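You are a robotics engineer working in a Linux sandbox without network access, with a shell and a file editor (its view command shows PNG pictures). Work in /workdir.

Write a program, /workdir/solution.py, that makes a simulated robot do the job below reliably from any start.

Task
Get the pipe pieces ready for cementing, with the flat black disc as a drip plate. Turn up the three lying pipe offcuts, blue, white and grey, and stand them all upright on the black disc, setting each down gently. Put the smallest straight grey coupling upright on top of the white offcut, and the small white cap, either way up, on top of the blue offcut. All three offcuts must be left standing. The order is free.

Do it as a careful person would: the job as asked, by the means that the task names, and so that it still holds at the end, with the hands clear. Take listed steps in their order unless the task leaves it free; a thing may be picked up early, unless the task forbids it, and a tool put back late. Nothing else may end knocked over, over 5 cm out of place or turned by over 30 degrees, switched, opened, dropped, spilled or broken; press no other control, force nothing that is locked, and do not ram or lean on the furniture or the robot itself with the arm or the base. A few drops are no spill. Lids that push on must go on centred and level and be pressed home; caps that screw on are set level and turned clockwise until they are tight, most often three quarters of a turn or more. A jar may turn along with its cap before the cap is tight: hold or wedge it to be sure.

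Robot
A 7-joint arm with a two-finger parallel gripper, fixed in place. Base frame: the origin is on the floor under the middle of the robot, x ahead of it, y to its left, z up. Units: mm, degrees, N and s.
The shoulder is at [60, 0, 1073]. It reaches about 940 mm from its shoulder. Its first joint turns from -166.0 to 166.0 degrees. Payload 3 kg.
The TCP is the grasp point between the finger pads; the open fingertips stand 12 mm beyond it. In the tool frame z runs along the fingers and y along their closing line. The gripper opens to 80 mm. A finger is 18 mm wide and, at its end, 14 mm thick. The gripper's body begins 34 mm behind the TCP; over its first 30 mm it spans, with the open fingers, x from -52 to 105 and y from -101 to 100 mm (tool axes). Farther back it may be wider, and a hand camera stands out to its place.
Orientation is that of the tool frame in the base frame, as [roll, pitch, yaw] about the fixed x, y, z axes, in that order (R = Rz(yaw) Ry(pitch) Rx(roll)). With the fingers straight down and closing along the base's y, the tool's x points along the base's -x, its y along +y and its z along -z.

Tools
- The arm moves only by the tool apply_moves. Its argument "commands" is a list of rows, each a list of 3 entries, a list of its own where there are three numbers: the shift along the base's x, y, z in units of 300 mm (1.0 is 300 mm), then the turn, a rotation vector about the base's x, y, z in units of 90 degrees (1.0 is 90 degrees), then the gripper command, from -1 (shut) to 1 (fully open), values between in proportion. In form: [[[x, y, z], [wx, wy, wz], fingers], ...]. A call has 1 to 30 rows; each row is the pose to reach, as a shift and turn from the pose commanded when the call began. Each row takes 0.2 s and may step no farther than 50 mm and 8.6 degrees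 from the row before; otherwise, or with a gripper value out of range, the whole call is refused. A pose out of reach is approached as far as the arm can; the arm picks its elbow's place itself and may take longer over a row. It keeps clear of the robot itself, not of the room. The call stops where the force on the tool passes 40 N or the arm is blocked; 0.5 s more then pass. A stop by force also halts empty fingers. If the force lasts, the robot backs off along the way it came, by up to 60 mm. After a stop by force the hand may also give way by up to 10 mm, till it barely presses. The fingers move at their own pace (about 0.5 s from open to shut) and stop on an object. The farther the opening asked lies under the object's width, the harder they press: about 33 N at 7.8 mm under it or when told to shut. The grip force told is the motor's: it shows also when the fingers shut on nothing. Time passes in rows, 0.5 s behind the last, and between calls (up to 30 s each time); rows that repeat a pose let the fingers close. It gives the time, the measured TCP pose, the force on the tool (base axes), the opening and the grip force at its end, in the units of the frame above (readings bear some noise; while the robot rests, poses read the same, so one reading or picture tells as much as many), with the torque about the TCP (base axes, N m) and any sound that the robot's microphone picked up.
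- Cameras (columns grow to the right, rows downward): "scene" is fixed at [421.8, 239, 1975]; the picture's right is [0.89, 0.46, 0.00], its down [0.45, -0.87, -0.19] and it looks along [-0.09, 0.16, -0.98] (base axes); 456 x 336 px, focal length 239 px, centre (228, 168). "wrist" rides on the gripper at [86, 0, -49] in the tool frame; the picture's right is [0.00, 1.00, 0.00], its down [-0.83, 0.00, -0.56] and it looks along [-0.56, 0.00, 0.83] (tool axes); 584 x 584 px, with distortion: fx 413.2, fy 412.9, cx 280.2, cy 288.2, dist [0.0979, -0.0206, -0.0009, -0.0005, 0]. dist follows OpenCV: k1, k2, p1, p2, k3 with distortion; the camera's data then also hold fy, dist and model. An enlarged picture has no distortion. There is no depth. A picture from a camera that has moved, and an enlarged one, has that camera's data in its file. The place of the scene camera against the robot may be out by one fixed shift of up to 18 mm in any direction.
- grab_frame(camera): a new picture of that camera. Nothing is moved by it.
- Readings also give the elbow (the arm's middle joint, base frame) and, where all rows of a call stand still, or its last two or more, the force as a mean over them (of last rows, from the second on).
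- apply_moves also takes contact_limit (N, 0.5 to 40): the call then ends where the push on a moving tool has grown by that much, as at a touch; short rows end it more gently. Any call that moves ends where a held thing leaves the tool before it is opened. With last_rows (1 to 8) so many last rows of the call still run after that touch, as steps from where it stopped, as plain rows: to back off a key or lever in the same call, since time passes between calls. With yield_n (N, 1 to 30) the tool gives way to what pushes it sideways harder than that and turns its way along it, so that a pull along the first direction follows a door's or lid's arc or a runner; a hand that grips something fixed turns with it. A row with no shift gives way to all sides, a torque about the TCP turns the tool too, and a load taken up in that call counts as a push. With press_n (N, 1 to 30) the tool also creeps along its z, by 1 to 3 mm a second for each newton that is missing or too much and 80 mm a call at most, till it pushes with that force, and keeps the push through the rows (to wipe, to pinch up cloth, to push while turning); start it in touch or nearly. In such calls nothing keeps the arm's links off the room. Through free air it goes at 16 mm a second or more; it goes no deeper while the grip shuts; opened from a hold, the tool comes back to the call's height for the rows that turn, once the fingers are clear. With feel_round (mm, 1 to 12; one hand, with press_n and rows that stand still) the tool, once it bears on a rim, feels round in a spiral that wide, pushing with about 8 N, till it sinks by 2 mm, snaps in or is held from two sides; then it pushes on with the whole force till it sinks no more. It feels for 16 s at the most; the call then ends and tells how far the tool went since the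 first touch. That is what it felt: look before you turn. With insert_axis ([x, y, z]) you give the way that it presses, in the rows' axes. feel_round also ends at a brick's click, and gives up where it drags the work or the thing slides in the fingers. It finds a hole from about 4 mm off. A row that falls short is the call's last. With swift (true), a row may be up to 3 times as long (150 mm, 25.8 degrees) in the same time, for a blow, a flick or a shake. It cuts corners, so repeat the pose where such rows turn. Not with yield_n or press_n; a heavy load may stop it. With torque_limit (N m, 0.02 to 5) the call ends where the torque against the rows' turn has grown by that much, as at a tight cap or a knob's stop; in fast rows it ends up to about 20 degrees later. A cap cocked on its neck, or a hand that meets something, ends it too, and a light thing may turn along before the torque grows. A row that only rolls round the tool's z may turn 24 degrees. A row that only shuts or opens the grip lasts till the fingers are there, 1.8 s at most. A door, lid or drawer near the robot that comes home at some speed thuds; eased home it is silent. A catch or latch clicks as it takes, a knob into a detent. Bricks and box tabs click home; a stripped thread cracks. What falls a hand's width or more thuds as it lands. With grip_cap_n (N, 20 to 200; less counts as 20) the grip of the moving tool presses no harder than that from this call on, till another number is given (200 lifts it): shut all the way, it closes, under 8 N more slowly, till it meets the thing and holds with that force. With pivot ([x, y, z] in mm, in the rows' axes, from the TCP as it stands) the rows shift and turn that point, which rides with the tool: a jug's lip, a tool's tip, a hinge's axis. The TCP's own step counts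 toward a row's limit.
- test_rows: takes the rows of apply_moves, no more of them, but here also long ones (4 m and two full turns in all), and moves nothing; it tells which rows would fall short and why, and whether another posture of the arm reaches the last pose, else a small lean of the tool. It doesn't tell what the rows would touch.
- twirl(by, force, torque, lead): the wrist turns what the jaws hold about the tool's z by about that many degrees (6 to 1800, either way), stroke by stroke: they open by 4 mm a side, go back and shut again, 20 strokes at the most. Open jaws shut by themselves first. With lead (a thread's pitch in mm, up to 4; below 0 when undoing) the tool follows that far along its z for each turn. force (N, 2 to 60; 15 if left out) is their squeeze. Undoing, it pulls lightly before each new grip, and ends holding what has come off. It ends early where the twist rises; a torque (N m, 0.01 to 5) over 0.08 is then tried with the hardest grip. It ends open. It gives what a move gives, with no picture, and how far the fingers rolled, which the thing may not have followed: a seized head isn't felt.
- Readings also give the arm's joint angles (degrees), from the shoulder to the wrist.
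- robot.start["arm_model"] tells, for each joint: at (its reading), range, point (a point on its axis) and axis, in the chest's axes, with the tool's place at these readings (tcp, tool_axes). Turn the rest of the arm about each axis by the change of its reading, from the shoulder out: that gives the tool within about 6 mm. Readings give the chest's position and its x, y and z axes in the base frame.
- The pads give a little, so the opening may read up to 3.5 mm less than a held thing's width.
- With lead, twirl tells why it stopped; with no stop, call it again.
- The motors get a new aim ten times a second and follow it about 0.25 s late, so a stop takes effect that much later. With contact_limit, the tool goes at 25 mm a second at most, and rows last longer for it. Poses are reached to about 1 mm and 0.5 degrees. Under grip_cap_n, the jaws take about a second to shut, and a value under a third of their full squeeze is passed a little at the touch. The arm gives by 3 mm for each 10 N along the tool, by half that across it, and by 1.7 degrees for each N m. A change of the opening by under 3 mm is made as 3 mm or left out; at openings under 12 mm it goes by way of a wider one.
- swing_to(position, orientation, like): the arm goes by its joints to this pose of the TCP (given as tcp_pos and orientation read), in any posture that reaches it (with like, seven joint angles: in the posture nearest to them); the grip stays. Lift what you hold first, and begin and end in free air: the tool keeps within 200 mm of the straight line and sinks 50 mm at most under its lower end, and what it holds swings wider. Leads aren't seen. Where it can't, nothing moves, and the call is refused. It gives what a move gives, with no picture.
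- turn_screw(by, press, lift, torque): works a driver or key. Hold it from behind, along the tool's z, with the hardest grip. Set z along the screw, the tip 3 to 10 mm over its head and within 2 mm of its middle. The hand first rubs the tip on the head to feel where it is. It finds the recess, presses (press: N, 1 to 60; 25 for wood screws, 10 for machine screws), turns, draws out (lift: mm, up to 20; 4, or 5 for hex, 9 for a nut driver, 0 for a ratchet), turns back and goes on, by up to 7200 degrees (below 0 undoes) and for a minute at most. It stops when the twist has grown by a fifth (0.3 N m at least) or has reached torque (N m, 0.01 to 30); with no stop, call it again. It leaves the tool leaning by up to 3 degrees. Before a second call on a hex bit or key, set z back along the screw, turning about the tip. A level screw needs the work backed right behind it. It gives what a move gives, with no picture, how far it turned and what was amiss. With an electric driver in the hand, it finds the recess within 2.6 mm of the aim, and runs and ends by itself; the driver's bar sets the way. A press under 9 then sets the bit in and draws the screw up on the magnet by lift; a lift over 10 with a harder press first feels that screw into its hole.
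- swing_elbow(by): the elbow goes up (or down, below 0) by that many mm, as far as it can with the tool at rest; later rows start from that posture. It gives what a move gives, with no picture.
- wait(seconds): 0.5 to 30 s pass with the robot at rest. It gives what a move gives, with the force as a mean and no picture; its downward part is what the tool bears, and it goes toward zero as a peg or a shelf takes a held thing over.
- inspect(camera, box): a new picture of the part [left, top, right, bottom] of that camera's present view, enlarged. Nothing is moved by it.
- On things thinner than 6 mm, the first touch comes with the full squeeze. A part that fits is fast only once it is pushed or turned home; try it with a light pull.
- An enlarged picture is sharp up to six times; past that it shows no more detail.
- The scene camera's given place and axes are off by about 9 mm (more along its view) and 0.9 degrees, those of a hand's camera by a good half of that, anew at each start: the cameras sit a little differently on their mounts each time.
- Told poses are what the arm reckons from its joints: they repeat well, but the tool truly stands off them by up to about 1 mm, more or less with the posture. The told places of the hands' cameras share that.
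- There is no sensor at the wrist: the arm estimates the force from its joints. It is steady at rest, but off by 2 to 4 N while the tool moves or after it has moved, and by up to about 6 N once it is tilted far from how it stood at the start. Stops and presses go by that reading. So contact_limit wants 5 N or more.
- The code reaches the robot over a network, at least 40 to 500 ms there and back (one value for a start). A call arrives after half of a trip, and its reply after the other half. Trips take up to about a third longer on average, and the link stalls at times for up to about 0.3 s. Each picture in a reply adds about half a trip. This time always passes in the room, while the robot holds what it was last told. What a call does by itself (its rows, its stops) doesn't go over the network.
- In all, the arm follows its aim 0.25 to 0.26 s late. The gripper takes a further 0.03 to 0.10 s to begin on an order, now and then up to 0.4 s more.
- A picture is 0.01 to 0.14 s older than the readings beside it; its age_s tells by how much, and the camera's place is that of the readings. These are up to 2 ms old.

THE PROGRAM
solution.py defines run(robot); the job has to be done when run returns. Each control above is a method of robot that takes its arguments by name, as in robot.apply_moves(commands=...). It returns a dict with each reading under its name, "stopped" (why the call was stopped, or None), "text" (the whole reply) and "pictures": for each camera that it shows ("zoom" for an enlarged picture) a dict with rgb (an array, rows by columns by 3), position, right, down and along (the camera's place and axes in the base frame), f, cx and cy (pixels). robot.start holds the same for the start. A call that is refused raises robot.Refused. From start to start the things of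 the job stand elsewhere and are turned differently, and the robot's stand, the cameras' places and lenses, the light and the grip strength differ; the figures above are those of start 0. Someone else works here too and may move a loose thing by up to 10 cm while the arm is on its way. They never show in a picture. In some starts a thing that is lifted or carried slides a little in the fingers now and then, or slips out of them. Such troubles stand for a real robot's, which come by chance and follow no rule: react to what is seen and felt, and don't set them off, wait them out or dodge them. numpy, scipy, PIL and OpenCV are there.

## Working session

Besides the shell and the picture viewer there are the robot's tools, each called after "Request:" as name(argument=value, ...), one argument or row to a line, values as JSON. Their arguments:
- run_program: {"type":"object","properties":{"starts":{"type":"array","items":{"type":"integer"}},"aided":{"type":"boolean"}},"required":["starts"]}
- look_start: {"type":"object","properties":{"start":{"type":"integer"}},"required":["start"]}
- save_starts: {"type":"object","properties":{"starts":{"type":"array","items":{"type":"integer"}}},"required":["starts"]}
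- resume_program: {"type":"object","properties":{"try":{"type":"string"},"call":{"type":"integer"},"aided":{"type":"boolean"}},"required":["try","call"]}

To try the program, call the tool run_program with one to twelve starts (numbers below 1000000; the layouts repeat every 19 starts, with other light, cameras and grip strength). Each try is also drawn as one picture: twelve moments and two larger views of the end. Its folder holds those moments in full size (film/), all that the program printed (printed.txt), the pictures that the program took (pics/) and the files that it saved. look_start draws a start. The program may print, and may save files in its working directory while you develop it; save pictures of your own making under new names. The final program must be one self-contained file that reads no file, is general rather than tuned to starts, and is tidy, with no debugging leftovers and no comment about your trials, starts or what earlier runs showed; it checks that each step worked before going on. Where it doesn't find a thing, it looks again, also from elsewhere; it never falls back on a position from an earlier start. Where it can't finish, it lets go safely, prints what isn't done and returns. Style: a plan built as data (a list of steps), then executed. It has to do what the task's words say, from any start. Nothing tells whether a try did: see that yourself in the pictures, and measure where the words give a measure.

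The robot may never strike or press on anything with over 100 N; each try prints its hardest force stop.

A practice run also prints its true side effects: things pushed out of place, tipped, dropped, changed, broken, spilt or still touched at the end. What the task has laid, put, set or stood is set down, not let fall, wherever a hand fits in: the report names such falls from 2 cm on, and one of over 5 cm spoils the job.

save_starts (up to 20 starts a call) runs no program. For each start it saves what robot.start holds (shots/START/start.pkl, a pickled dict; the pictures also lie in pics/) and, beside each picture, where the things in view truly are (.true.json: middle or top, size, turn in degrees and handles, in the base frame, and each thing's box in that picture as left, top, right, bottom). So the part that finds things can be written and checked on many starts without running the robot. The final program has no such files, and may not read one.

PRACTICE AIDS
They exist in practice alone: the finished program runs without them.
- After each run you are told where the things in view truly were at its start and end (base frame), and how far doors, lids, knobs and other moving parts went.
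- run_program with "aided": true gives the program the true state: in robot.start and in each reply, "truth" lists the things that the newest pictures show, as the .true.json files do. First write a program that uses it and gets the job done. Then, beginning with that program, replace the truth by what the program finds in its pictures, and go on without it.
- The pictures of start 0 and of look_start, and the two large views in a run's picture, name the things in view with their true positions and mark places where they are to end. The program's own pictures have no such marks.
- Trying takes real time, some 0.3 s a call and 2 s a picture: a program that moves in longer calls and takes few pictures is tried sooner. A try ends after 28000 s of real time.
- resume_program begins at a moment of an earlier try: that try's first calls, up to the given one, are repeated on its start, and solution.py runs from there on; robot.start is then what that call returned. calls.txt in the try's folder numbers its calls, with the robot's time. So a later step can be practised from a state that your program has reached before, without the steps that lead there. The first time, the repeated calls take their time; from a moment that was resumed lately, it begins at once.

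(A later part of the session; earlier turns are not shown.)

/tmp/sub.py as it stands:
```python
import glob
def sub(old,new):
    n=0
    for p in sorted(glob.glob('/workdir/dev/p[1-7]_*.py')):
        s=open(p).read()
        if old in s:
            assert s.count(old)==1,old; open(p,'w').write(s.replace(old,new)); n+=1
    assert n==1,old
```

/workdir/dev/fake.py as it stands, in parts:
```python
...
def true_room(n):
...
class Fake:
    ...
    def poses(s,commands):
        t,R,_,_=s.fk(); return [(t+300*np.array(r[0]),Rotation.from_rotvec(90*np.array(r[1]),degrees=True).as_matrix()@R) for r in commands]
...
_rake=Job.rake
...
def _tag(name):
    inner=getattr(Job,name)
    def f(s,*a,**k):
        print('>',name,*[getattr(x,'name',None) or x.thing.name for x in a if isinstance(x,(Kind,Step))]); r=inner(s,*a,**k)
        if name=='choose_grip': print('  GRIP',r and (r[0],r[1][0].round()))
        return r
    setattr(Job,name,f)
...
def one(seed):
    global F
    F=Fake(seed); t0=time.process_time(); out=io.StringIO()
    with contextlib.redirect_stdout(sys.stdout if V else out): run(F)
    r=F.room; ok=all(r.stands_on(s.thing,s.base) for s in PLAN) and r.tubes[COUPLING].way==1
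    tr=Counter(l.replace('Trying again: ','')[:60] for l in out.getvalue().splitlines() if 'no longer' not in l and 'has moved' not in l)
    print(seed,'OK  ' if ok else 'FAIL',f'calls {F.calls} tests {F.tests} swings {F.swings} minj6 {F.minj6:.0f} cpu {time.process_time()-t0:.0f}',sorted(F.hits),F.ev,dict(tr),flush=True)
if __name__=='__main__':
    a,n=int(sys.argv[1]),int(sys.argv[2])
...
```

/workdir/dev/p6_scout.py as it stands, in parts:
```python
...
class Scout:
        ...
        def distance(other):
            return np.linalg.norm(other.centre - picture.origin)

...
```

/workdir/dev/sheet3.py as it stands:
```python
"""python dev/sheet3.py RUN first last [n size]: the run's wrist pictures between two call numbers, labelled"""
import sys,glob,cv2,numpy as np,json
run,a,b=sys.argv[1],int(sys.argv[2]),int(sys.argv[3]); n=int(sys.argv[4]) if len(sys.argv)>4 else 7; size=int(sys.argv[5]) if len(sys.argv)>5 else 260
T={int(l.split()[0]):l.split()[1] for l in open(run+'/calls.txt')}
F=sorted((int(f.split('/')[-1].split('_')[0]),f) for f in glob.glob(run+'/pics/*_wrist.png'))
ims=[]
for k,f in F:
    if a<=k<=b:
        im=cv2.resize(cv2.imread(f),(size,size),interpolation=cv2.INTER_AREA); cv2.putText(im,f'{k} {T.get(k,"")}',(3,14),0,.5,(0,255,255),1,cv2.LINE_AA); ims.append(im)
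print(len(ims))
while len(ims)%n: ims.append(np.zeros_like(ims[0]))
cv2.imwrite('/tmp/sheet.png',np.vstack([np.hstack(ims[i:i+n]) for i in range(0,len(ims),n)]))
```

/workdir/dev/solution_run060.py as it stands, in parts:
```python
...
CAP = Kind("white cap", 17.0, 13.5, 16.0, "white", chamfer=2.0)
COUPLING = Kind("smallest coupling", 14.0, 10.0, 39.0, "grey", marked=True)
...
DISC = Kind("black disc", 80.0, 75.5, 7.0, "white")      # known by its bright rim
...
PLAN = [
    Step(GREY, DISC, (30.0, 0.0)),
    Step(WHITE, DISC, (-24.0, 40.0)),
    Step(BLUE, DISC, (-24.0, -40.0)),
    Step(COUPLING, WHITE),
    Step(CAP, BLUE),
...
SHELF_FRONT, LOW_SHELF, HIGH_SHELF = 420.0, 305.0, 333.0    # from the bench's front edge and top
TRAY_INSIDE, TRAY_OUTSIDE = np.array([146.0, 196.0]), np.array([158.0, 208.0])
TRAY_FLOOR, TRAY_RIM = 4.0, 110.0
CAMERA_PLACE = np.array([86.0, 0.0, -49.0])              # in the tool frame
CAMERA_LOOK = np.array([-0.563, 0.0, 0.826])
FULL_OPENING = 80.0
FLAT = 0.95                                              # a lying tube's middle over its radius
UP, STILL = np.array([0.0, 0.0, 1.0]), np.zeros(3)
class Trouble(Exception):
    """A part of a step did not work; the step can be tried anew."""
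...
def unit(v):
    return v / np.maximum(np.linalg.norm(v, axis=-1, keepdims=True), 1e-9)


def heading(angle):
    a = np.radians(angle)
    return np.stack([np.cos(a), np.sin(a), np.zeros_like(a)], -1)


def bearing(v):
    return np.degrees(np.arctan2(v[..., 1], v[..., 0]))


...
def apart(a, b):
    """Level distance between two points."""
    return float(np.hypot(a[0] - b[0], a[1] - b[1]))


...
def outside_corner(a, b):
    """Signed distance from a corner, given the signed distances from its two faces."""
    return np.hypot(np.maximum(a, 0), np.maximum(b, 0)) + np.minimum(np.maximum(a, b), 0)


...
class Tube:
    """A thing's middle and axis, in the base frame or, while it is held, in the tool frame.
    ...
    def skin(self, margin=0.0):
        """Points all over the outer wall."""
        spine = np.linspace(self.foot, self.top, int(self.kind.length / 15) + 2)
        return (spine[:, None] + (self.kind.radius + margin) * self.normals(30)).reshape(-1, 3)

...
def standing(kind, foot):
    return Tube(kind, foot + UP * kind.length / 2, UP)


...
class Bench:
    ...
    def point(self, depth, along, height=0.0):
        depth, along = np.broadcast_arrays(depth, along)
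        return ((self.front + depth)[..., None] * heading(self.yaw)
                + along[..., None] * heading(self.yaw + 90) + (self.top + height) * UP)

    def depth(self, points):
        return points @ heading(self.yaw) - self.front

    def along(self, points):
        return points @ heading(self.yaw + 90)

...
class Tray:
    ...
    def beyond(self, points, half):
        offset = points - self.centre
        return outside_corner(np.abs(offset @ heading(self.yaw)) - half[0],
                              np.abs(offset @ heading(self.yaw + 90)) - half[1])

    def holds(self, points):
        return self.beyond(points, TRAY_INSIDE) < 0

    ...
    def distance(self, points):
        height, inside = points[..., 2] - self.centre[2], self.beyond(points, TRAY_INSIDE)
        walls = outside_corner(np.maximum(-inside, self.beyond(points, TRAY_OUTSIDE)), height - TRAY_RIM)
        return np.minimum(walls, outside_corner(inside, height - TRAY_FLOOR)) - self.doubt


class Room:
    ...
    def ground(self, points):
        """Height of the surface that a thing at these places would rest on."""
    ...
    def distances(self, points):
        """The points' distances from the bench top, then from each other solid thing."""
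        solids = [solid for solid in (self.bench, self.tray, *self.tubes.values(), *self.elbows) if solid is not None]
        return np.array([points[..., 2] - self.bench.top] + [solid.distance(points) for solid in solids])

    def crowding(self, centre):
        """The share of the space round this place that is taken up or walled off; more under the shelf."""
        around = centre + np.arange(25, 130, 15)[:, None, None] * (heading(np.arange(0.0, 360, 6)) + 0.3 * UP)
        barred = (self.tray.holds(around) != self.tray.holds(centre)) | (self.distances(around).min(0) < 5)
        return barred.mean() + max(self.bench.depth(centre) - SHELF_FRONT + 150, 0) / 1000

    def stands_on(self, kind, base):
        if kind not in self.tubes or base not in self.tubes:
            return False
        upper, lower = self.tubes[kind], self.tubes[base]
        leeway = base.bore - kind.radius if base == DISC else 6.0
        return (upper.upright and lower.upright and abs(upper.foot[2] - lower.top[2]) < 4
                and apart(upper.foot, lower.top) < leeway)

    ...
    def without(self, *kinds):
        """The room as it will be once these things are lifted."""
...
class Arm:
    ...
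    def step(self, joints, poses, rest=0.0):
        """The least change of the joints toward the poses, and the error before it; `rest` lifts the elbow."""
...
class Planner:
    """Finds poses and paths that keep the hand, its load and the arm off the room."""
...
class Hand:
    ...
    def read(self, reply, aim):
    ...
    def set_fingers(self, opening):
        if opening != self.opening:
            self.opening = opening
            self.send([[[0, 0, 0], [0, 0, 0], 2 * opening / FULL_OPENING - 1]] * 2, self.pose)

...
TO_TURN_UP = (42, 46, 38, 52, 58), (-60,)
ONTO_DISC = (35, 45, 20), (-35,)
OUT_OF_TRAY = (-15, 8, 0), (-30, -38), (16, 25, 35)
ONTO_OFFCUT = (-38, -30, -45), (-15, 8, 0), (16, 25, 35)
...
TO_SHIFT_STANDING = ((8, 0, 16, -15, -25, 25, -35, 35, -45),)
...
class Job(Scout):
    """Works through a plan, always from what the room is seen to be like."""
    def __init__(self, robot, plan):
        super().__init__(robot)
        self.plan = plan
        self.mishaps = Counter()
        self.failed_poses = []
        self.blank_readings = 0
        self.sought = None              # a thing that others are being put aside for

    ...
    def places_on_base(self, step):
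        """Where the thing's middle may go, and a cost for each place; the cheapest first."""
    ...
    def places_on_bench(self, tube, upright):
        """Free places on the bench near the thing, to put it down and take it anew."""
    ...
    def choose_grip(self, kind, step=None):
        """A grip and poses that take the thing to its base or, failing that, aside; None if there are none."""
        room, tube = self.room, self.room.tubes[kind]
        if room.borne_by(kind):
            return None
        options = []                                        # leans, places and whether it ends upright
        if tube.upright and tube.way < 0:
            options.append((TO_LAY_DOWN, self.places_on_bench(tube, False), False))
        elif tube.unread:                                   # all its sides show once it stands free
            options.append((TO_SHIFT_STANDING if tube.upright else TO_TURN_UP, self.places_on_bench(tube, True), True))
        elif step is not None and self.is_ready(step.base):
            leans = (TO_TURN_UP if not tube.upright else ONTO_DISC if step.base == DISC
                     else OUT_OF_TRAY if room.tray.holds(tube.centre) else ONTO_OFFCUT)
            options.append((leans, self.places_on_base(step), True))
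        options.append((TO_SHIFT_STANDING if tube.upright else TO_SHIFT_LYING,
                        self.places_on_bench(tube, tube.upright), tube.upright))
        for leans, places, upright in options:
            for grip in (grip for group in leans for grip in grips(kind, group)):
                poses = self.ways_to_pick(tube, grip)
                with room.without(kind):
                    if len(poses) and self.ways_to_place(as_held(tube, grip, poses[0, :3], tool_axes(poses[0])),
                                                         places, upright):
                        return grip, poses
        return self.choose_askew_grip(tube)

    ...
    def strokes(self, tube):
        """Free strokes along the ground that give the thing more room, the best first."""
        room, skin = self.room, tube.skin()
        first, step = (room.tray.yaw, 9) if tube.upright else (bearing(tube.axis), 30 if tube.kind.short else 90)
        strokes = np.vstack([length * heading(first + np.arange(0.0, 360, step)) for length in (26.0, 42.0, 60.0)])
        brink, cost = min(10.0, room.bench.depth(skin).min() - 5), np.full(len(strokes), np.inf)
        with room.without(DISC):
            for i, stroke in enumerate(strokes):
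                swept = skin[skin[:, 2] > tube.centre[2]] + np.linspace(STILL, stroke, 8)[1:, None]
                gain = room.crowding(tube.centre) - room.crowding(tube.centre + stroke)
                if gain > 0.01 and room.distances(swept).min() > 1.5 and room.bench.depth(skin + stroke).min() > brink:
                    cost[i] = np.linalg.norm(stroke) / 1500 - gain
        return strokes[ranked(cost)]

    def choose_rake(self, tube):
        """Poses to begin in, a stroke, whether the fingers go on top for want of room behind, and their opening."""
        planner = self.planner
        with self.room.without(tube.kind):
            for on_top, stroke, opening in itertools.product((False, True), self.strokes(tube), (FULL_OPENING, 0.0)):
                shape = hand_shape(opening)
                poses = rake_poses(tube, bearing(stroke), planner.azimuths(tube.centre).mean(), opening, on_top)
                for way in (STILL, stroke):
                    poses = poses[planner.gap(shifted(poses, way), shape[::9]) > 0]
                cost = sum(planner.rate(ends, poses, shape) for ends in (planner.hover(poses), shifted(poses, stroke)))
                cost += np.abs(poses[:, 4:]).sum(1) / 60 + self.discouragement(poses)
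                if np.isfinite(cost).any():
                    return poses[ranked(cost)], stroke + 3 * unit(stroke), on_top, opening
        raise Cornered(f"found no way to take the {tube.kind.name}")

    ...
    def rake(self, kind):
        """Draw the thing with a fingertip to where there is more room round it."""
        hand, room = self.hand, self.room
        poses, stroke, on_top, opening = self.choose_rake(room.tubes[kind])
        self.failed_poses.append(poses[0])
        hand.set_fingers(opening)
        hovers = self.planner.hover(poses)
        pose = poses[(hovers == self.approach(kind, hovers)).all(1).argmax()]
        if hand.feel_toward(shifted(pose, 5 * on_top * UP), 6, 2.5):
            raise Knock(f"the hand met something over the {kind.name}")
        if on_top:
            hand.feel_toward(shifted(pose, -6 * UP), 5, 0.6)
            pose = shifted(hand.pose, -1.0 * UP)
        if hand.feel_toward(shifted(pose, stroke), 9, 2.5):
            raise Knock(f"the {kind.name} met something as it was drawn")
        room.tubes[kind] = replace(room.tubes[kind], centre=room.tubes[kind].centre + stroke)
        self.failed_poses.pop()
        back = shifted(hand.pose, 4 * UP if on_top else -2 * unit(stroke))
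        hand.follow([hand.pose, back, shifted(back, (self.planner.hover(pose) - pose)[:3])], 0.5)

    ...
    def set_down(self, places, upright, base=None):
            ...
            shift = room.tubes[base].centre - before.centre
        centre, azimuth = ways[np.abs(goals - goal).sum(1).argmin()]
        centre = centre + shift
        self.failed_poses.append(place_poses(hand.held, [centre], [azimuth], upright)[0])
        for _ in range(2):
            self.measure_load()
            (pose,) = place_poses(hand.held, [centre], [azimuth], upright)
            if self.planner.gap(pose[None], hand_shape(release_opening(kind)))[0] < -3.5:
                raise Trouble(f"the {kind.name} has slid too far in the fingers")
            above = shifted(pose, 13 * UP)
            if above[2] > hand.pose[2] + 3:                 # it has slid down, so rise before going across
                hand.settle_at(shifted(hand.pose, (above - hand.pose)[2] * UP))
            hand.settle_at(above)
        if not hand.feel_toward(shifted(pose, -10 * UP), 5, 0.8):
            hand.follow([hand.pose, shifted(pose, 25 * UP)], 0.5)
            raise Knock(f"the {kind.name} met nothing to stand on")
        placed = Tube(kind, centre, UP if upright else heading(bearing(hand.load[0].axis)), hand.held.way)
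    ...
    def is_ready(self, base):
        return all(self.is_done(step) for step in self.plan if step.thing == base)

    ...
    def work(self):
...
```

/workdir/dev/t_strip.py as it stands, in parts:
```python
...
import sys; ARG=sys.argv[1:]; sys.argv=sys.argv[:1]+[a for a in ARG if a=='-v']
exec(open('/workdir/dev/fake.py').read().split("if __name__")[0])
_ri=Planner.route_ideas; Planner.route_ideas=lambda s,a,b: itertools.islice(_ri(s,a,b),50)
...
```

```bash
cd /workdir; cat dev/p4_vision.py
```

```text
# --------------------------------------------------------------------------- fitting models to edges

NEAR_END, FAR_END = slice(-30), slice(-30, -20)          # among the pieces of an outline


@dataclass(frozen=True)
class Fit:
    """How well edges bear a tube out (0 to 1), overall and at its weaker end, and its share in view.

    `proof` grows with the length of outline that is borne out, and so compares fits of unlike shares.
    """
    tube: Tube
    support: float
    ends: float
    share: float
    proof: float = 0.0

    def shows(self, share):
        """Whether so much of the outline is in view; of a wide ring, less will do."""
        return self.share * max(1.0, self.tube.kind.radius / 36) > share

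    @property
    def good(self):
        """Enough for a thing that was expected here."""
        return self.support > 0.42 and self.shows(0.35) and (self.tube.upright or self.ends > 0.33)

    @property
    def clear(self):
        """Enough for a thing that might be anywhere."""
        return self.good and self.support > 0.53 and self.shows(0.6)


def outline(kind, centres, axes, eye, closed=False):
    """Pieces of the edges that tubes show to the eye: their middles, and the way along each."""
    radius, half = 0.988 * kind.radius, kind.length / 2
    near, far, inner = half, kind.chamfer - half, kind.bore
    if closed:                                           # from afar, a chamfer's two edges look like one
        near, far = half - kind.chamfer, -half
        inner = kind.radius - kind.chamfer if np.linalg.norm(eye - centres.mean(0)) < 130 else 0.0
    along = ((eye - centres) * axes).sum(-1, keepdims=True)
    axes, along = axes * np.where(along < 0, -1, 1), np.abs(along)
    across = eye - centres - along * axes + 1e-3
    limb = np.arccos(np.minimum(radius / np.linalg.norm(across, axis=-1, keepdims=True), 1))
    count = 24 if kind.radius < 50 else 72
    circle, spread = np.linspace(-np.pi, np.pi, count, endpoint=False), np.linspace(-0.9, 0.9, 10)
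    end_shows, step = along > half, 2 * np.pi / count
    parts = [  # height, radius, angle from the eye's side, length round the tube and length along it
        (near, radius, circle, radius * step * (end_shows | (np.abs(circle) < limb)), 0.0),
        (half, 0.988 * inner, circle, inner * step * end_shows, 0.0),
        (far, radius, limb * spread, radius * limb / 5, 0.0),
        (half * spread, radius, limb, 0.0, half / 5 * (limb > 0)),
        (half * spread, radius, -limb, 0.0, half / 5 * (limb > 0)),
    ]
    parts = [np.broadcast_arrays(*part, limb)[:5] for part in parts]
    height, out, angle, round_it, along_it = np.concatenate(parts, axis=-1)[..., None]
    axes, front = axes[:, None], unit(across)[:, None]
    side, cos, sin = np.cross(axes, front), np.cos(angle), np.sin(angle)
    return (centres[:, None] + height * axes + out * (cos * front + sin * side),
            round_it * (cos * side - sin * front) + along_it * axes)


def edge_support(picture, points, ways, blur, view):
    """For each piece: how clear an edge runs along it, its weight, and whether it is in view."""
    pixels = picture.project(points)
    run = picture.project(points + 0.1 * ways) - pixels
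    length = np.linalg.norm(run, axis=-1)
    right, down = (run / (length[..., None] + 1e-9)).transpose(2, 0, 1)[..., None]
    slopes = sample(slope_image(picture, blur), pixels)
    crossing = np.linalg.norm(slopes[..., :2] * down - slopes[..., 2:] * right, axis=-1)
    running = np.linalg.norm(slopes[..., :2] * right + slopes[..., 2:] * down, axis=-1)
    return crossing / (crossing + 2 * running + 0.12), np.sqrt(length), sample(view, pixels)


def evidence(support, weight, seen, counted=1.0):
    """Mean support of the counted pieces; a hidden one gets as much as a chance edge would."""
    weight = weight * counted
    return (weight * (seen * support + (1 - seen) * 0.25)).sum(1) / (weight.sum(1) + 1e-9)


def best_fit(judge, count):
    """The `count` numbers in -1..1 that judge(tries, blur) rates highest, bred from the best of many."""
    random = np.random.default_rng(0)
    tries = random.uniform(-1, 1, (150 * count ** 2, count))
    tries[::4] *= 0.25
    for blur in (3.0, 3.0, 2.0, 2.0, 1.4, 1.4, 1.0, 1.0, 1.0):
        best = tries[np.argsort(-judge(tries, blur))[:24]]
        a, b, c = best[random.integers(24, size=(3, 60 * count))]
        tries = np.clip(np.vstack([best, a + random.uniform(0.2, 1.0, (len(a), 1)) * (b - c)]), -1, 1)
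    return best[:1]


def fit_outline(picture, guess, moves, view, doubt, closed):
    """Fit a tube's outline to the edges. Each move is a largest (shift, turn), and costs `doubt` in full."""
    moves = np.array([np.r_[shift, turn] for shift, turn in moves])

    def moved(amounts):
        change = amounts @ moves
        return guess.centre + change[:, :3], Rotation.from_rotvec(change[:, 3:], degrees=True).apply(guess.axis)

    def pieces(amounts, blur):
        return edge_support(picture, *outline(guess.kind, *moved(amounts), picture.origin, closed), blur, view)

    counted = pieces(np.zeros((1, len(moves))), 1.0)[2]
    best = best_fit(lambda tries, blur: evidence(*pieces(tries, blur), counted) - doubt * np.abs(tries).sum(1),
                    len(moves))
    (centre,), (axis,) = moved(best)
    (support,), (weight,), (seen,) = pieces(best, 1.0)
    share = weight * seen / (weight.sum() + 1e-9)
    ends = [support[end] @ share[end] / share[end].sum() for end in (NEAR_END, FAR_END) if share[end].sum() > 0.05]
    return Fit(replace(guess, centre=centre, axis=axis), support @ share / max(share.sum(), 1e-3),
               min(ends, default=0.0), share.sum(), (seen * weight) @ (support - 0.3))


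def end_is_closed(picture, tube, view):
    """Whether the brightness runs on over the bore's edge, at the end that the tube turns to the camera."""
    end = min((tube.top, tube.foot), key=lambda point: np.linalg.norm(point - picture.origin))
    pixels = picture.project(end + (tube.kind.bore + np.array([0.5, -3.0]))[:, None, None] * tube.normals(10))
    rim, inside = sample(picture.tones[..., 0], pixels)[:, sample(view, pixels).min(0) > 0.99]
    return len(rim) > 8 and np.median(np.abs(rim - inside)) < 0.11


def fit_tube(picture, guess, moves, view, doubt=0.0):
    """Fit a tube by the look of an open end or, if that is what it shows, of its closed one."""
    if guess.kind.chamfer:
        fit = fit_outline(picture, guess, moves, view, doubt, closed=True)
        if end_is_closed(picture, fit.tube, view):
            return fit
    return fit_outline(picture, guess, moves, view, doubt, closed=False)


def refit(picture, tube, reach, view):
    """Fit a tube that rests within `reach` of where it was."""
    moves = [(reach * heading(0.0), STILL), (reach * heading(90.0), STILL)]
    return fit_tube(picture, tube, moves + [(STILL, 8 * UP)] * (not tube.upright), view)


def has_its_colour(picture, tube, view, bench_warmth):
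    """Whether the face that the tube turns to the camera has the colour of its kind."""
    if tube.kind == DISC:
        return True
    toward = unit(picture.origin - tube.top)
    if tube.upright and toward[2] > 0.5:
        points = tube.top + (tube.kind.radius + tube.kind.bore) / 2 * heading(np.arange(0.0, 360, 15))
    else:
        points = np.linspace(tube.foot, tube.top, 12)[1:-1] + 0.9 * tube.kind.radius * toward
    pixels = picture.project(points)
    pixels = pixels[sample(view, pixels) > 0.5]
    if len(pixels) < 3:
        return False
    brightness, warmth = np.median(sample(picture.tones, pixels), axis=0) - (4.8, bench_warmth - 0.3)
    paleness = brightness + 1.5 * warmth
    return {"blue": warmth < -1.2, "white": paleness > -0.15,
            "grey": -1.2 < warmth < 0.17 and paleness < 0.2}[tube.kind.colour]


def fit_load(picture, held):
    """Fit the held thing; that it has slid or swung round the pads is believed only on clear signs."""
    origin, axes, _ = picture.hand
    tube, closing, view = held.in_base(origin, axes), axes[:, 1], picture.open_view
    stride = min(12.0, 0.22 * tube.kind.length)

    def fit_near(shift, slide, aside, turn, doubt):
        swing = (np.radians(turn) * np.cross(closing, tube.centre + shift - origin), turn * closing)
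        moves = [(way, STILL) for way in (slide * tube.axis, aside * np.cross(closing, tube.axis), 2 * closing)]
        return fit_tube(picture, replace(tube, centre=tube.centre + shift), moves + [swing], view, doubt)

    def merit(fit):
        swing = np.degrees(np.linalg.norm(np.cross(fit.tube.axis, tube.axis)))
        return fit.proof - (0 if fit is firm else 5 + swing / 6)

    firm = fit_near(STILL, 2, 2, 1, 0.02)
    loose = [fit_near(1.5 * stride * way, stride, 6, 20, 0.01) for way in (STILL, tube.axis, -tube.axis)]
    loose += [fit_near(1.7 * stride * way, stride / 2, 5, 6, 0.01) for way in (axes[:, 2], -UP)]
    fit = max([firm] + loose, key=merit)
    return replace(fit, tube=fit.tube.in_tool(origin, axes))


def print_side(picture, tube, view):
    """1 if a coupling's bright print shows on the half that its axis points to, -1 if on the other, else 0."""
    normals, heights = tube.normals(2)[:, None], np.arange(-18.0, 18.1, 0.5)
    wall = tube.centre + tube.kind.radius * normals + heights[:, None] * tube.axis
    pixels = picture.project(wall)
    brightness = sample(smooth(picture.tones[..., 0], 0.8), pixels)
    marks = cv2.morphologyEx(brightness, cv2.MORPH_TOPHAT, np.ones((1, 17), np.uint8))     # glare runs lengthwise
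    in_view = sample(view, pixels) * ((unit(picture.origin - wall) * normals).sum(-1) > 0.4)
    sides = np.sign(heights) * (np.abs(np.abs(heights) - PRINT_HEIGHT) <= 3)
    amount = (np.clip(marks / 0.15 - 0.6, 0, 1) * in_view * sides).sum()
    return int(np.sign(amount)) if abs(amount) > 45 else 0


def solve_mount(sightings, height):
    """From (picture, middle in camera axes) pairs: the camera's mounting error, the middle, and the misfit."""
    def errors(x):
        rows = [x[:3] / 8, x[3:6] / 0.5, (x[8:] - height) / 2]
        for picture, seen in sightings:
            picture.correct(x[:6])
            ray, off = unit(seen), (x[6:] - picture.origin) @ picture.axes - seen
            rows += [np.cross(ray, off) / 0.3, [ray @ off / (0.006 * seen[2])]]
        return np.concatenate(rows)

    picture, seen = sightings[0]
    fit = least_squares(errors, np.r_[np.zeros(6), picture.origin + picture.axes @ seen])
    return fit.x[:6], fit.x[6:], np.abs(errors(fit.x)).max()


# --------------------------------------------------------------------------- searching the bench

def edge_map(views, area, step):
    """Edges seen on a level grid, as complex numbers whose angle is twice the edge's direction."""
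    total, count = 0.0, 0.0
    for picture, view in views:
        pixels = picture.project(area)
        down, across = np.gradient(smooth(sample(picture.tones, pixels), 1.0), axis=(0, 1))
        way, seen = across - 1j * down, sample(view, pixels)
        total = total + seen * (way ** 2).sum(-1) / ((np.abs(way) ** 2).sum(-1) + 0.002 * step)
        count = count + seen
    return total / np.maximum(count, 1)


def circle_line(radius):
    points = radius * np.exp(2j * np.pi * np.arange(0, 1, 0.1 / radius))
    return points, 1j * points / radius


def polygon_line(corners):
    points = np.concatenate([np.linspace(a, b, int(abs(b - a)), endpoint=False)
                             for a, b in zip(corners, np.roll(corners, -1))])
    ways = np.roll(points, -1) - points
    return points, ways / np.abs(ways)


def box_line(half):
    return polygon_line(np.array([1, -1, -1, 1]) * half[0] + 1j * np.array([1, 1, -1, -1]) * half[1])


def match_lines(views, room, height, lines, turns, step, count):
    """The `count` best (place, direction) matches of level lines at this height over the ground."""
    bench = room.bench
    area = bench.point(np.arange(-20.0, BENCH_DEPTH, step)[:, None], np.arange(-850.0, 850, step))
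    coarse = area[::8, ::8] + height * UP
    seen = np.flatnonzero(np.any([picture.shows(picture.project(coarse)) for picture, _ in views], axis=(0, 1)))
    if len(seen) < 2:
        return []
    area = area[:, 8 * seen[0]:8 * seen[-1]]
    area[..., 2] = room.ground(area) + height
    edges = edge_map(views, area, step)
    points, ways = map(np.concatenate, zip(*lines))
    size, (best, best_turn) = int(np.abs(points).max() / step) + 2, np.zeros((2, *edges.shape))
    for angle, turn in zip(turns, np.exp(1j * np.radians(turns))):
        cells = np.round(size * (1 + 1j) - points * turn / step)
        kernel = np.zeros((2 * size + 1, 2 * size + 1), np.complex64)
        np.add.at(kernel, (cells.real.astype(int), cells.imag.astype(int)), np.conj(ways * turn) ** 2 / len(ways))
        score = fftconvolve(edges, kernel, mode="same").real
        best, best_turn = np.maximum(best, score), np.where(score > best, angle, best_turn)
    peaks = np.argwhere((best == maximum_filter(best, int(24 / step))) & (best > 0.15))
    peaks = peaks[np.argsort(-best[tuple(peaks.T)])[:count]]
    return [(area[i, j], bench.yaw + best_turn[i, j]) for i, j in peaks]


def search(picture, kind, room, view):
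    """Fits of the thing wherever the picture hints at it, standing or lying."""
    views, guesses = [(picture, view)], []
    rings = [circle_line(kind.radius), circle_line(kind.bore)]
    for lines in [rings] + [rings[:1]] * bool(kind.chamfer):
        for top, _ in match_lines(views, room, kind.length, lines, [0.0], 1.2, 3):
            guesses.append(Tube(kind, top - UP * kind.length / 2, UP))
    if kind != DISC:
        box = [box_line((kind.length / 2, kind.radius))]
        for centre, turn in match_lines(views, room, FLAT * kind.radius, box, np.arange(0.0, 180, 6), 2.5, 3):
            guesses.append(room.rested(Tube(kind, centre, heading(turn))))
    return [refit(picture, guess, 5 if guess.upright else 10, view) for guess in guesses]


def candidates(pictures, kinds, room, hiding=()):
    """Fits of these things in the right colours and clear of the `hiding` tubes, the best first."""
    fits = []
    for picture in pictures:
        view = picture.view_past(hiding)
        fits += [fit for kind in kinds for fit in search(picture, kind, room, view)
                 if fit.good and room.on_bench(fit.tube.centre)
                 and not any(fit.tube.overlaps(tube) for tube in hiding)
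                 and has_its_colour(picture, fit.tube, view, room.warmth)]
    return sorted(fits, key=lambda fit: -fit.support)


def assign(fits):
    """One tube of each kind, no two in one place."""
    found = {}
    for fit in fits:
        if fit.clear and not any(fit.tube.overlaps(tube) for tube in found.values()):
            found.setdefault(fit.tube.kind, fit.tube)
    return found


def find_elbows(pictures, room):
    """The arms of the elbows that lie in the tray."""
    arms = []
    for kind in ELBOW_ARMS:
        side, far = kind.radius, kind.length - kind.radius
        shape = polygon_line(np.array([far - side * 1j, far + side * 1j, side + side * 1j, side + far * 1j,
                                       -side + far * 1j, -side, -0.7 * (side + side * 1j), -side * 1j]))
        known = arms + [tube for tube in room.tubes.values() if tube.upright]
        views = [(picture, picture.view_past(known)) for picture in pictures
                 if picture.shows(picture.project(room.tray.centre[None]))[0]]
        matches = match_lines(views, room, FLAT * side, [shape], np.arange(0.0, 360, 6), 2.5, 6) if views else []
        for bend, turn in [match for match in matches if room.tray.beyond(match[0], TRAY_INSIDE) < -side][:1]:
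            arms += [Tube(kind, bend + (far - side) / 2 * way, way) for way in heading(turn + np.array([0.0, 90.0]))]
    return arms


def find_tray(pictures, room):
    """The tray by the two edges of its rim, or None."""
    lines = [box_line(TRAY_INSIDE), box_line(TRAY_OUTSIDE)]
    views = [(picture, picture.open_view) for picture in pictures]
    points, ways = (np.concatenate(part)[::12] for part in zip(*lines))
    for centre, yaw in match_lines(views, Room(room.bench), TRAY_RIM, lines, np.arange(0.0, 180, 2.5), 3.0, 1):
        def judge(tries, blur):
            ahead, left = (heading(yaw + 3 * tries[:, 2] + turn)[:, None] for turn in (0, 90))
            places, runs = (part.real[:, None] * ahead + part.imag[:, None] * left for part in (points, ways))
            places = places + (centre + tries * (8, 8, 0))[:, None]
            return sum(evidence(*edge_support(picture, places, runs, 1.5 * blur, view)) for picture, view in views)

        best = best_fit(judge, 3)
        return Tray(centre + best[0] * (8, 8, 0) - TRAY_RIM * UP, yaw + 3 * best[0, 2])
```

```bash
cd /workdir; mkdir -p dev/old7; cp dev/p[1-7]_*.py dev/old7/; cat > dev/t_rest.py <<'E'
"""Fake jobs with one thing come to rest in an awkward place: python dev/t_rest.py KIND CATS first count [-v] [variant.py]"""
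import sys; ARG=sys.argv[1:]; sys.argv=sys.argv[:1]+[a for a in ARG if a=='-v']
exec(open('/workdir/dev/fake.py').read().split("if __name__")[0])
_ri=Planner.route_ideas; Planner.route_ideas=lambda s,a,b: itertools.islice(_ri(s,a,b),70)
def true_gap(r,t):
    p=t.skin(); p=np.vstack([p,t.top,t.foot]); ins=r.tray.beyond(p,TRAY_INSIDE); g=[np.maximum(-ins,ins-4).min(),550-r.bench.depth(p).max()]
    g+=[min(o.distance(p).min(),t.distance(o.skin()).min()) for o in list(r.tubes.values())+r.elbows if o.kind not in (t.kind,DISC)]
    d=np.linalg.norm((p-r.tubes[DISC].centre)[:,:2],axis=1); on=apart(t.centre,r.tubes[DISC].centre)<70
    return min(g+[1 if on else d.min()-76])
def slide(r,t,way,most):
    for _ in range(int(most*2)):
        n=replace(t,centre=t.centre+.5*way)
        if true_gap(r,n)<min(.2,true_gap(r,t)-.01): break
        t=n
    return t
def rake(s,kind):
    old=s.choose_rake; got=[]
    def spy(t): got.append(old(t)); return got[-1]
    s.choose_rake=spy
    try: _rake(s,kind)
    finally: del s.choose_rake
    stroke,top=got[0][1:3]; t=F.room.tubes[kind]; F.ev.append('top' if top else 'rake'); L=np.linalg.norm(stroke)-3
    F.room.tubes[kind]=slide(F.room,t,unit(stroke),L if not top else .3*L if t.upright else F.rng.uniform(-3,4))
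Job.rake=rake
if V: _tag('rake')
for f in ARG:
    if f.endswith('.py'): exec(open(f).read())
def place(r,kind,cat,g):
    tr=r.tray; u,v=heading(tr.yaw),heading(tr.yaw+90); b=r.bench; a0=b.along(tr.centre); disc=r.tubes[DISC].centre
    while 1:
        way,most=STILL,0
        if cat=='A': c=tr.centre+g.uniform(-150,120)*u-(205+kind.length/2+kind.radius)*v; way,most=v,100
        if cat=='B': c=tr.centre+150*u-200*v; w=heading(tr.yaw-45+g.uniform(-60,40)); c=c+g.normal(size=3)*10+(kind.length/2+35)*w; way,most=-w,g.uniform(10,50)
        if cat=='C': c=b.point(g.uniform(400,530),a0-g.uniform(230,650)); way,most=heading(b.yaw),g.choice((0,150))
        if cat=='D': c=b.point(g.uniform(420,530),a0-g.uniform(100,230))
        if cat=='E': c=tr.centre+g.uniform(-120,40)*u+g.uniform(-170,170)*v; way,most=heading(g.uniform(0,360)),g.choice((0,100))
        if cat=='F': w=heading(g.uniform(0,360)); c=disc+g.choice((g.uniform(0,55),140))*w; way,most=-w,60*(apart(c,disc)>100)
        if cat=='G': c=b.point(g.uniform(15,70),a0-g.uniform(100,300))
        c[2]=r.ground(c); up=kind==CAP or (kind==COUPLING and g.random()<.25)
        t=replace(standing(kind,c),way=int(kind.marked*g.choice((1,-1)))) if up else Tube(kind,c+FLAT*kind.radius*UP,heading(g.uniform(0,360)),int(kind.marked))
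        if true_gap(r,t)>.2 and r.tray.holds(c)==(cat=='E'): return slide(r,t,way,most)
def case(kind,cat,seed):
    global F
    F=Fake(seed); F.movee=None; F.slip=0; r=F.room; job=Job(F,PLAN); c=r.tubes[DISC].top; ah=bearing(c-job.planner.arm.shoulder)
    k=[s.thing for s in PLAN].index(kind); job.plan=PLAN[:k+1]; t0=time.process_time()
    for s in PLAN[:k]: r.tubes[s.thing]=replace(standing(s.thing,c+s.spot[0]*heading(ah)+s.spot[1]*heading(ah+90) if s.base==DISC else r.tubes[s.base].top),way=int(s.thing.marked))
    t=r.tubes[kind]=place(r,kind,cat,np.random.default_rng([seed,ord(cat)]))
    def survey():
        room=job.room; room.bench=replace(r.bench,doubt=10,low_from=r.bench.along(r.tray.centre)-208); room.tray=r.tray; room.tubes=dict(r.tubes); room.elbows=r.elbows
        room.tubes[kind]=replace(t,way=0,axis=UP if t.upright else t.axis)
        pl=room.bench.along(np.array([room.tray.centre]+[u.centre for u in true_room(seed%19).tubes.values()])); room.span=pl.min(),pl.max()
    job.survey=survey; out=io.StringIO()
    with contextlib.redirect_stdout(sys.stdout if V else out): job.work()
    ok=all(r.stands_on(s.thing,s.base) for s in job.plan) and (k<3 or r.tubes[COUPLING].way==1)
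    tr=Counter(l.replace('Trying again: ','').replace(kind.name,'it')[:40] for l in out.getvalue().splitlines())
    print(cat,seed,'ok  ' if ok else 'FAIL',f"yaw {r.bench.yaw:.0f} front {r.bench.front:.0f} d {r.bench.depth(t.centre):.0f} a {r.bench.along(t.centre-r.tray.centre):.0f}",'up' if t.upright else f"ax {(bearing(t.axis)-r.bench.yaw)%180:.0f}",
          f"m{job.mishaps[kind]} calls {F.calls} rakes {F.ev.count('rake')} top {F.ev.count('top')} cpu {time.process_time()-t0:.0f}",sorted(F.hits) or '',dict(tr) or '',flush=True)
if __name__=='__main__':
    for seed in range(int(ARG[2]),int(ARG[2])+int(ARG[3])):
        for cat in ARG[1]: case(eval(ARG[0]),cat,seed)
E
(SRC=/workdir/dev/old7 timeout 570 python dev/t_rest.py COUPLING ABCDEFG 0 5 > /tmp/r0.txt 2>&1 & SRC=/workdir/dev/old7 timeout 570 python dev/t_rest.py COUPLING ABCDEFG 5 5 > /tmp/r1.txt 2>&1; wait); sort -s -k1,1 /tmp/r0.txt /tmp/r1.txt | cut -c1-200
```

```text
A 0 FAIL yaw 45 front 436 d 148 a -219 up m12 calls 133 rakes 0 top 0 cpu 26  {'found no way to take the it.': 12, 'The print on the it does not show, so it': 1}
A 1 FAIL yaw 45 front 436 d 195 a -216 up m12 calls 129 rakes 0 top 0 cpu 39  {'found no way to take the it.': 12, 'The print on the it does not show, so it': 1}
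A 2 ok   yaw 0 front 386 d 158 a -225 ax 91 m0 calls 39 rakes 0 top 0 cpu 2  
A 3 ok   yaw 45 front 386 d 317 a -218 ax 105 m1 calls 74 rakes 0 top 0 cpu 7  
A 5 ok   yaw 45 front 386 d 288 a -222 ax 127 m0 calls 58 rakes 0 top 0 cpu 4  
A 6 FAIL yaw 45 front 386 d 250 a -213 up m12 calls 35 rakes 0 top 0 cpu 29  {'found no way to take the it.': 12}
A 7 FAIL yaw 0 front 436 d 356 a -217 ax 39 m12 calls 265 rakes 0 top 0 cpu 22  
B 0 FAIL yaw 45 front 436 d 409 a -205 up m12 calls 29 rakes 0 top 0 cpu 43  {'found no way to take the it.': 12, 'The print on the it does not show, so it': 1}
B 1 FAIL yaw 45 front 436 d 398 a -208 up m12 calls 28 rakes 0 top 0 cpu 34  {'found no way to take the it.': 12, 'The print on the it does not show, so it': 1}
B 2 FAIL yaw 0 front 386 d 401 a -213 ax 52 m12 calls 28 rakes 0 top 0 cpu 48  {'found no way to take the it.': 12, 'The print on the it does not show, so it': 1}
B 5 FAIL yaw 45 front 386 d 390 a -213 ax 166 m12 calls 30 rakes 0 top 0 cpu 27  {'found no way to take the it.': 12}
B 6 ok   yaw 45 front 386 d 421 a -208 ax 81 m2 calls 260 rakes 0 top 8 cpu 52  {"the it is still out of the fingers' reac": 1}
B 7 ok   yaw 0 front 436 d 436 a -234 ax 38 m0 calls 186 rakes 0 top 4 cpu 36  
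C 0 ok   yaw 45 front 436 d 455 a -579 ax 49 m0 calls 111 rakes 0 top 0 cpu 10  
C 1 FAIL yaw 45 front 436 d 533 a -486 ax 96 m12 calls 37 rakes 0 top 0 cpu 23  {'found no way to take the it.': 12, 'The print on the it does not show, so it': 1}
C 2 ok   yaw 0 front 386 d 405 a -565 ax 6 m0 calls 32 rakes 0 top 0 cpu 5  
C 5 FAIL yaw 45 front 386 d 527 a -317 ax 121 m12 calls 29 rakes 0 top 0 cpu 15  {'found no way to take the it.': 12, 'The print on the it does not show, so it': 1}
C 6 ok   yaw 45 front 386 d 445 a -432 ax 110 m2 calls 144 rakes 0 top 0 cpu 16 ['hand'] {'found no clear way.': 2}
C 7 ok   yaw 0 front 436 d 470 a -256 up m1 calls 154 rakes 1 top 0 cpu 16 ['hand'] 
D 0 FAIL yaw 45 front 436 d 443 a -222 ax 76 m12 calls 203 rakes 0 top 4 cpu 147 ['hand'] {'the arm fell short of a pose.': 12, 'found no clear way.': 2}
D 1 FAIL yaw 45 front 436 d 452 a -112 ax 40 m12 calls 28 rakes 0 top 0 cpu 21  {'found no way to take the it.': 12, 'The print on the it does not show, so it': 1}
D 2 FAIL yaw 0 front 386 d 427 a -146 ax 91 m12 calls 36 rakes 0 top 0 cpu 55  {'found no way to take the it.': 12, 'The print on the it does not show, so it': 1}
D 5 ok   yaw 45 front 386 d 475 a -222 up m2 calls 150 rakes 2 top 1 cpu 23 ['hand'] 
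D 6 FAIL yaw 45 front 386 d 452 a -141 ax 80 m12 calls 31 rakes 0 top 0 cpu 31  {'found no way to take the it.': 12, 'The print on the it does not show, so it': 1}
D 7 FAIL yaw 0 front 436 d 513 a -224 ax 107 m12 calls 33 rakes 0 top 0 cpu 42  {'found no way to take the it.': 12, 'The print on the it does not show, so it': 1}
E 0 ok   yaw 45 front 436 d 224 a 173 ax 110 m0 calls 75 rakes 1 top 0 cpu 11 ['hand'] 
E 1 ok   yaw 45 front 436 d 151 a -101 up m0 calls 39 rakes 0 top 0 cpu 2  
E 2 FAIL yaw 0 front 386 d 219 a 17 ax 148 m12 calls 241 rakes 0 top 0 cpu 19  
E 5 FAIL yaw 45 front 386 d 229 a 175 ax 28 m12 calls 438 rakes 1 top 7 cpu 53 ['hand'] {"the it is still out of the fingers' reac": 1}
E 6 ok   yaw 45 front 386 d 120 a 52 up m1 calls 73 rakes 0 top 0 cpu 5  
E 7 ok   yaw 0 front 436 d 247 a -38 up m2 calls 91 rakes 0 top 0 cpu 7  
F 0 ok   yaw 45 front 436 d 407 a -493 up m1 calls 107 rakes 0 top 0 cpu 11  
F 1 ok   yaw 45 front 436 d 318 a -269 ax 80 m0 calls 135 rakes 0 top 0 cpu 11  
F 2 ok   yaw 0 front 386 d 367 a -395 ax 94 m0 calls 72 rakes 0 top 0 cpu 4  
F 5 ok   yaw 45 front 386 d 299 a -501 up m2 calls 93 rakes 0 top 0 cpu 7  
F 6 ok   yaw 45 front 386 d 276 a -432 ax 131 m0 calls 65 rakes 0 top 0 cpu 6  
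F 7 ok   yaw 0 front 436 d 479 a -505 ax 158 m3 calls 613 rakes 0 top 16 cpu 141  {"the it is still out of the fingers' reac": 2}
G 0 ok   yaw 45 front 436 d 56 a -242 up m1 calls 76 rakes 0 top 0 cpu 4  
G 1 ok   yaw 45 front 436 d 42 a -175 ax 179 m2 calls 102 rakes 0 top 0 cpu 8  
G 2 FAIL yaw 0 front 386 d 64 a -181 ax 37 m12 calls 265 rakes 0 top 0 cpu 32  {'found no way to take the it.': 1, 'found no clear way.': 1}
G 5 ok   yaw 45 front 386 d 50 a -100 ax 13 m0 calls 55 rakes 0 top 0 cpu 5  
G 6 FAIL yaw 45 front 386 d 41 a -271 ax 40 m12 calls 268 rakes 0 top 0 cpu 21  
```

```bash
cd /workdir; python dev/t_rest.py COUPLING G 6 1 -v | grep -v '^    ' | head -40
```

```text
> find smallest coupling
> read_way_up smallest coupling
> choose_grip smallest coupling smallest coupling
  GRIP (Grip(lean=90, depth=11.142857142857142, opening=42.0, askew=False), array([374., 238., 874.,  85.,   0.,   0.]))
> pick smallest coupling
> put_aside
> set_down
> find smallest coupling
> choose_grip smallest coupling smallest coupling
  GRIP (Grip(lean=90, depth=11.142857142857142, opening=42.0, askew=False), array([486., 227., 874.,  28.,   0.,   0.]))
> pick smallest coupling
> put_aside
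> set_down
> find smallest coupling
> choose_grip smallest coupling smallest coupling
  GRIP (Grip(lean=90, depth=11.142857142857142, opening=42.0, askew=False), array([486., 227., 874.,  28.,   0.,   0.]))
> pick smallest coupling
> put_aside
> set_down
> find smallest coupling
> choose_grip smallest coupling smallest coupling
  GRIP (Grip(lean=90, depth=11.142857142857142, opening=42.0, askew=False), array([486., 227., 874.,  28.,   0.,   0.]))
> pick smallest coupling
> put_aside
> set_down
> find smallest coupling
> choose_grip smallest coupling smallest coupling
  GRIP (Grip(lean=90, depth=11.142857142857142, opening=42.0, askew=False), array([486., 227., 874.,  28.,   0.,   0.]))
> pick smallest coupling
> put_aside
> set_down
> find smallest coupling
> choose_grip smallest coupling smallest coupling
  GRIP (Grip(lean=90, depth=11.142857142857142, opening=42.0, askew=False), array([486., 227., 874.,  28.,   0.,   0.]))
> pick smallest coupling
> put_aside
> set_down
> find smallest coupling
> choose_grip smallest coupling smallest coupling
  GRIP (Grip(lean=90, depth=11.142857142857142, opening=42.0, askew=False), array([486., 227., 874.,  28.,   0.,   0.]))
```

```bash
cd /workdir; python - <<'E'
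exec(open('/tmp/sub.py').read())
sub('''TRAY_INSIDE, TRAY_OUTSIDE = np.array([146.0, 196.0]), np.array([158.0, 208.0])
TRAY_FLOOR, TRAY_RIM = 4.0, 110.0
''','''TRAY_INSIDE, TRAY_OUTSIDE = np.array([146.0, 196.0]), np.array([158.0, 208.0])    # the outside is its lip's
TRAY_FLOOR, TRAY_WALL, TRAY_LIP, TRAY_RIM = 4.0, 4.0, 96.0, 110.0
''')
sub('''        walls = outside_corner(np.maximum(-inside, self.beyond(points, TRAY_OUTSIDE)), height - TRAY_RIM)
        return np.minimum(walls, outside_corner(inside, height - TRAY_FLOOR)) - self.doubt
''','''        walls = outside_corner(np.maximum(-inside, inside - TRAY_WALL), height - TRAY_RIM)
        lip = outside_corner(np.maximum(-inside, self.beyond(points, TRAY_OUTSIDE)),
                             np.maximum(TRAY_LIP - height, height - TRAY_RIM))
        return np.min([walls, lip, outside_corner(inside, height - TRAY_FLOOR)], axis=0) - self.doubt
''')
sub('''        elif tube.unread:                                   # all its sides show once it stands free
            options.append((TO_SHIFT_STANDING if tube.upright else TO_TURN_UP, self.places_on_bench(tube, True), True))
        elif step is not None and self.is_ready(step.base):
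            leans = (TO_TURN_UP if not tube.upright else ONTO_DISC if step.base == DISC
                     else OUT_OF_TRAY if room.tray.holds(tube.centre) else ONTO_OFFCUT)
            options.append((leans, self.places_on_base(step), True))
''','''        elif step is not None and self.is_ready(step.base) and not tube.unread:
            leans = (TO_TURN_UP if not tube.upright else ONTO_DISC if step.base == DISC
                     else OUT_OF_TRAY if room.tray.holds(tube.centre) else ONTO_OFFCUT)
            options.append((leans, self.places_on_base(step), True))
        if step is not None and not tube.upright:           # standing free, it shows all its sides and suits any grip
            options.append((TO_TURN_UP, self.places_on_bench(tube, True), True))
''')
sub('''        with room.without(DISC):
            for i, stroke in enumerate(strokes):
                swept = skin[skin[:, 2] > tube.centre[2]] + np.linspace(STILL, stroke, 8)[1:, None]
                gain = room.crowding(tube.centre) - room.crowding(tube.centre + stroke)
                if gain > 0.01 and room.distances(swept).min() > 1.5 and room.bench.depth(skin + stroke).min() > brink:
                    cost[i] = np.linalg.norm(stroke) / 1500 - gain
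''','''        with room.without(DISC):
            for i, stroke in enumerate(strokes):
                gaps = room.distances(skin[skin[:, 2] > tube.centre[2]] + np.linspace(STILL, stroke, 8)[:, None]).min(2)
                free = np.all(gaps > np.minimum(gaps[:, :1] - 0.5, 1.5))    # it may brush along what it touches now
                gain = room.crowding(tube.centre) - room.crowding(tube.centre + stroke)
                if gain > 0.01 and free and room.bench.depth(skin + stroke).min() > brink:
                    cost[i] = np.linalg.norm(stroke) / 1500 - gain
''')
sub('''        planner = self.planner
        with self.room.without(tube.kind):
            for on_top, stroke, opening in itertools.product((False, True), self.strokes(tube), (FULL_OPENING, 0.0)):
''','''        def tries_in_vain(way):
            return sum(apart(place, tube.centre) < 8 and on_top == way[0] and unit(stroke) @ unit(way[1]) > 0.9
                       for place, stroke, on_top in self.past_strokes)

        planner = self.planner
        with self.room.without(tube.kind):
            ways = itertools.product((False, True), self.strokes(tube), (FULL_OPENING, 0.0))
            for on_top, stroke, opening in sorted(ways, key=tries_in_vain):
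''')
sub('''        self.failed_poses.append(poses[0])
        hand.set_fingers(opening)
        hovers''','''        self.failed_poses.append(poses[0])
        self.past_strokes.append((room.tubes[kind].centre, stroke, on_top))
        hand.set_fingers(opening)
        hovers''')
sub('''        self.failed_poses = []
''','''        self.failed_poses = []
        self.past_strokes = []
''')
sub('''raise Trouble(f"the {kind.name} has slid too far in the fingers")''','''raise Trouble(f"there is no room to set the {kind.name} down as it is held")''')
E
cat > dev/rest.sh <<'E'
#!/bin/bash
# rest.sh KIND CATS first count(each of two halves) [variant]
cd /workdir; python dev/t_rest.py $1 $2 $3 $4 $5 > /tmp/r0.txt 2>&1 & python dev/t_rest.py $1 $2 $(($3+$4)) $4 $5 > /tmp/r1.txt 2>&1; wait
sort -s -k1,1 /tmp/r0.txt /tmp/r1.txt > /tmp/r.txt; cut -c1-3,4- /tmp/r.txt | awk '{n[$1]++; if($3=="ok")k[$1]++} END{for(c in n) printf "%s %d/%d  ",c,k[c],n[c]; print ""}'
grep -vE " ok .* m[0-2] .*top [0-2] cpu [0-9]+ *$" /tmp/r.txt | sed "s/, 'The print on.*//" | cut -c1-190
E
chmod +x dev/rest.sh; dev/rest.sh COUPLING ABCDEFG 0 5
```

```text
Still running in the background as job /tmp/bash_jobs.1000/7e9b909bda56 (pid 14412).
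```

```bash
cd /workdir; python dev/sheet3.py runs/060_start538 0 125 7 270; cp /tmp/sheet.png /tmp/sheet_a.png
```

```text
25
```

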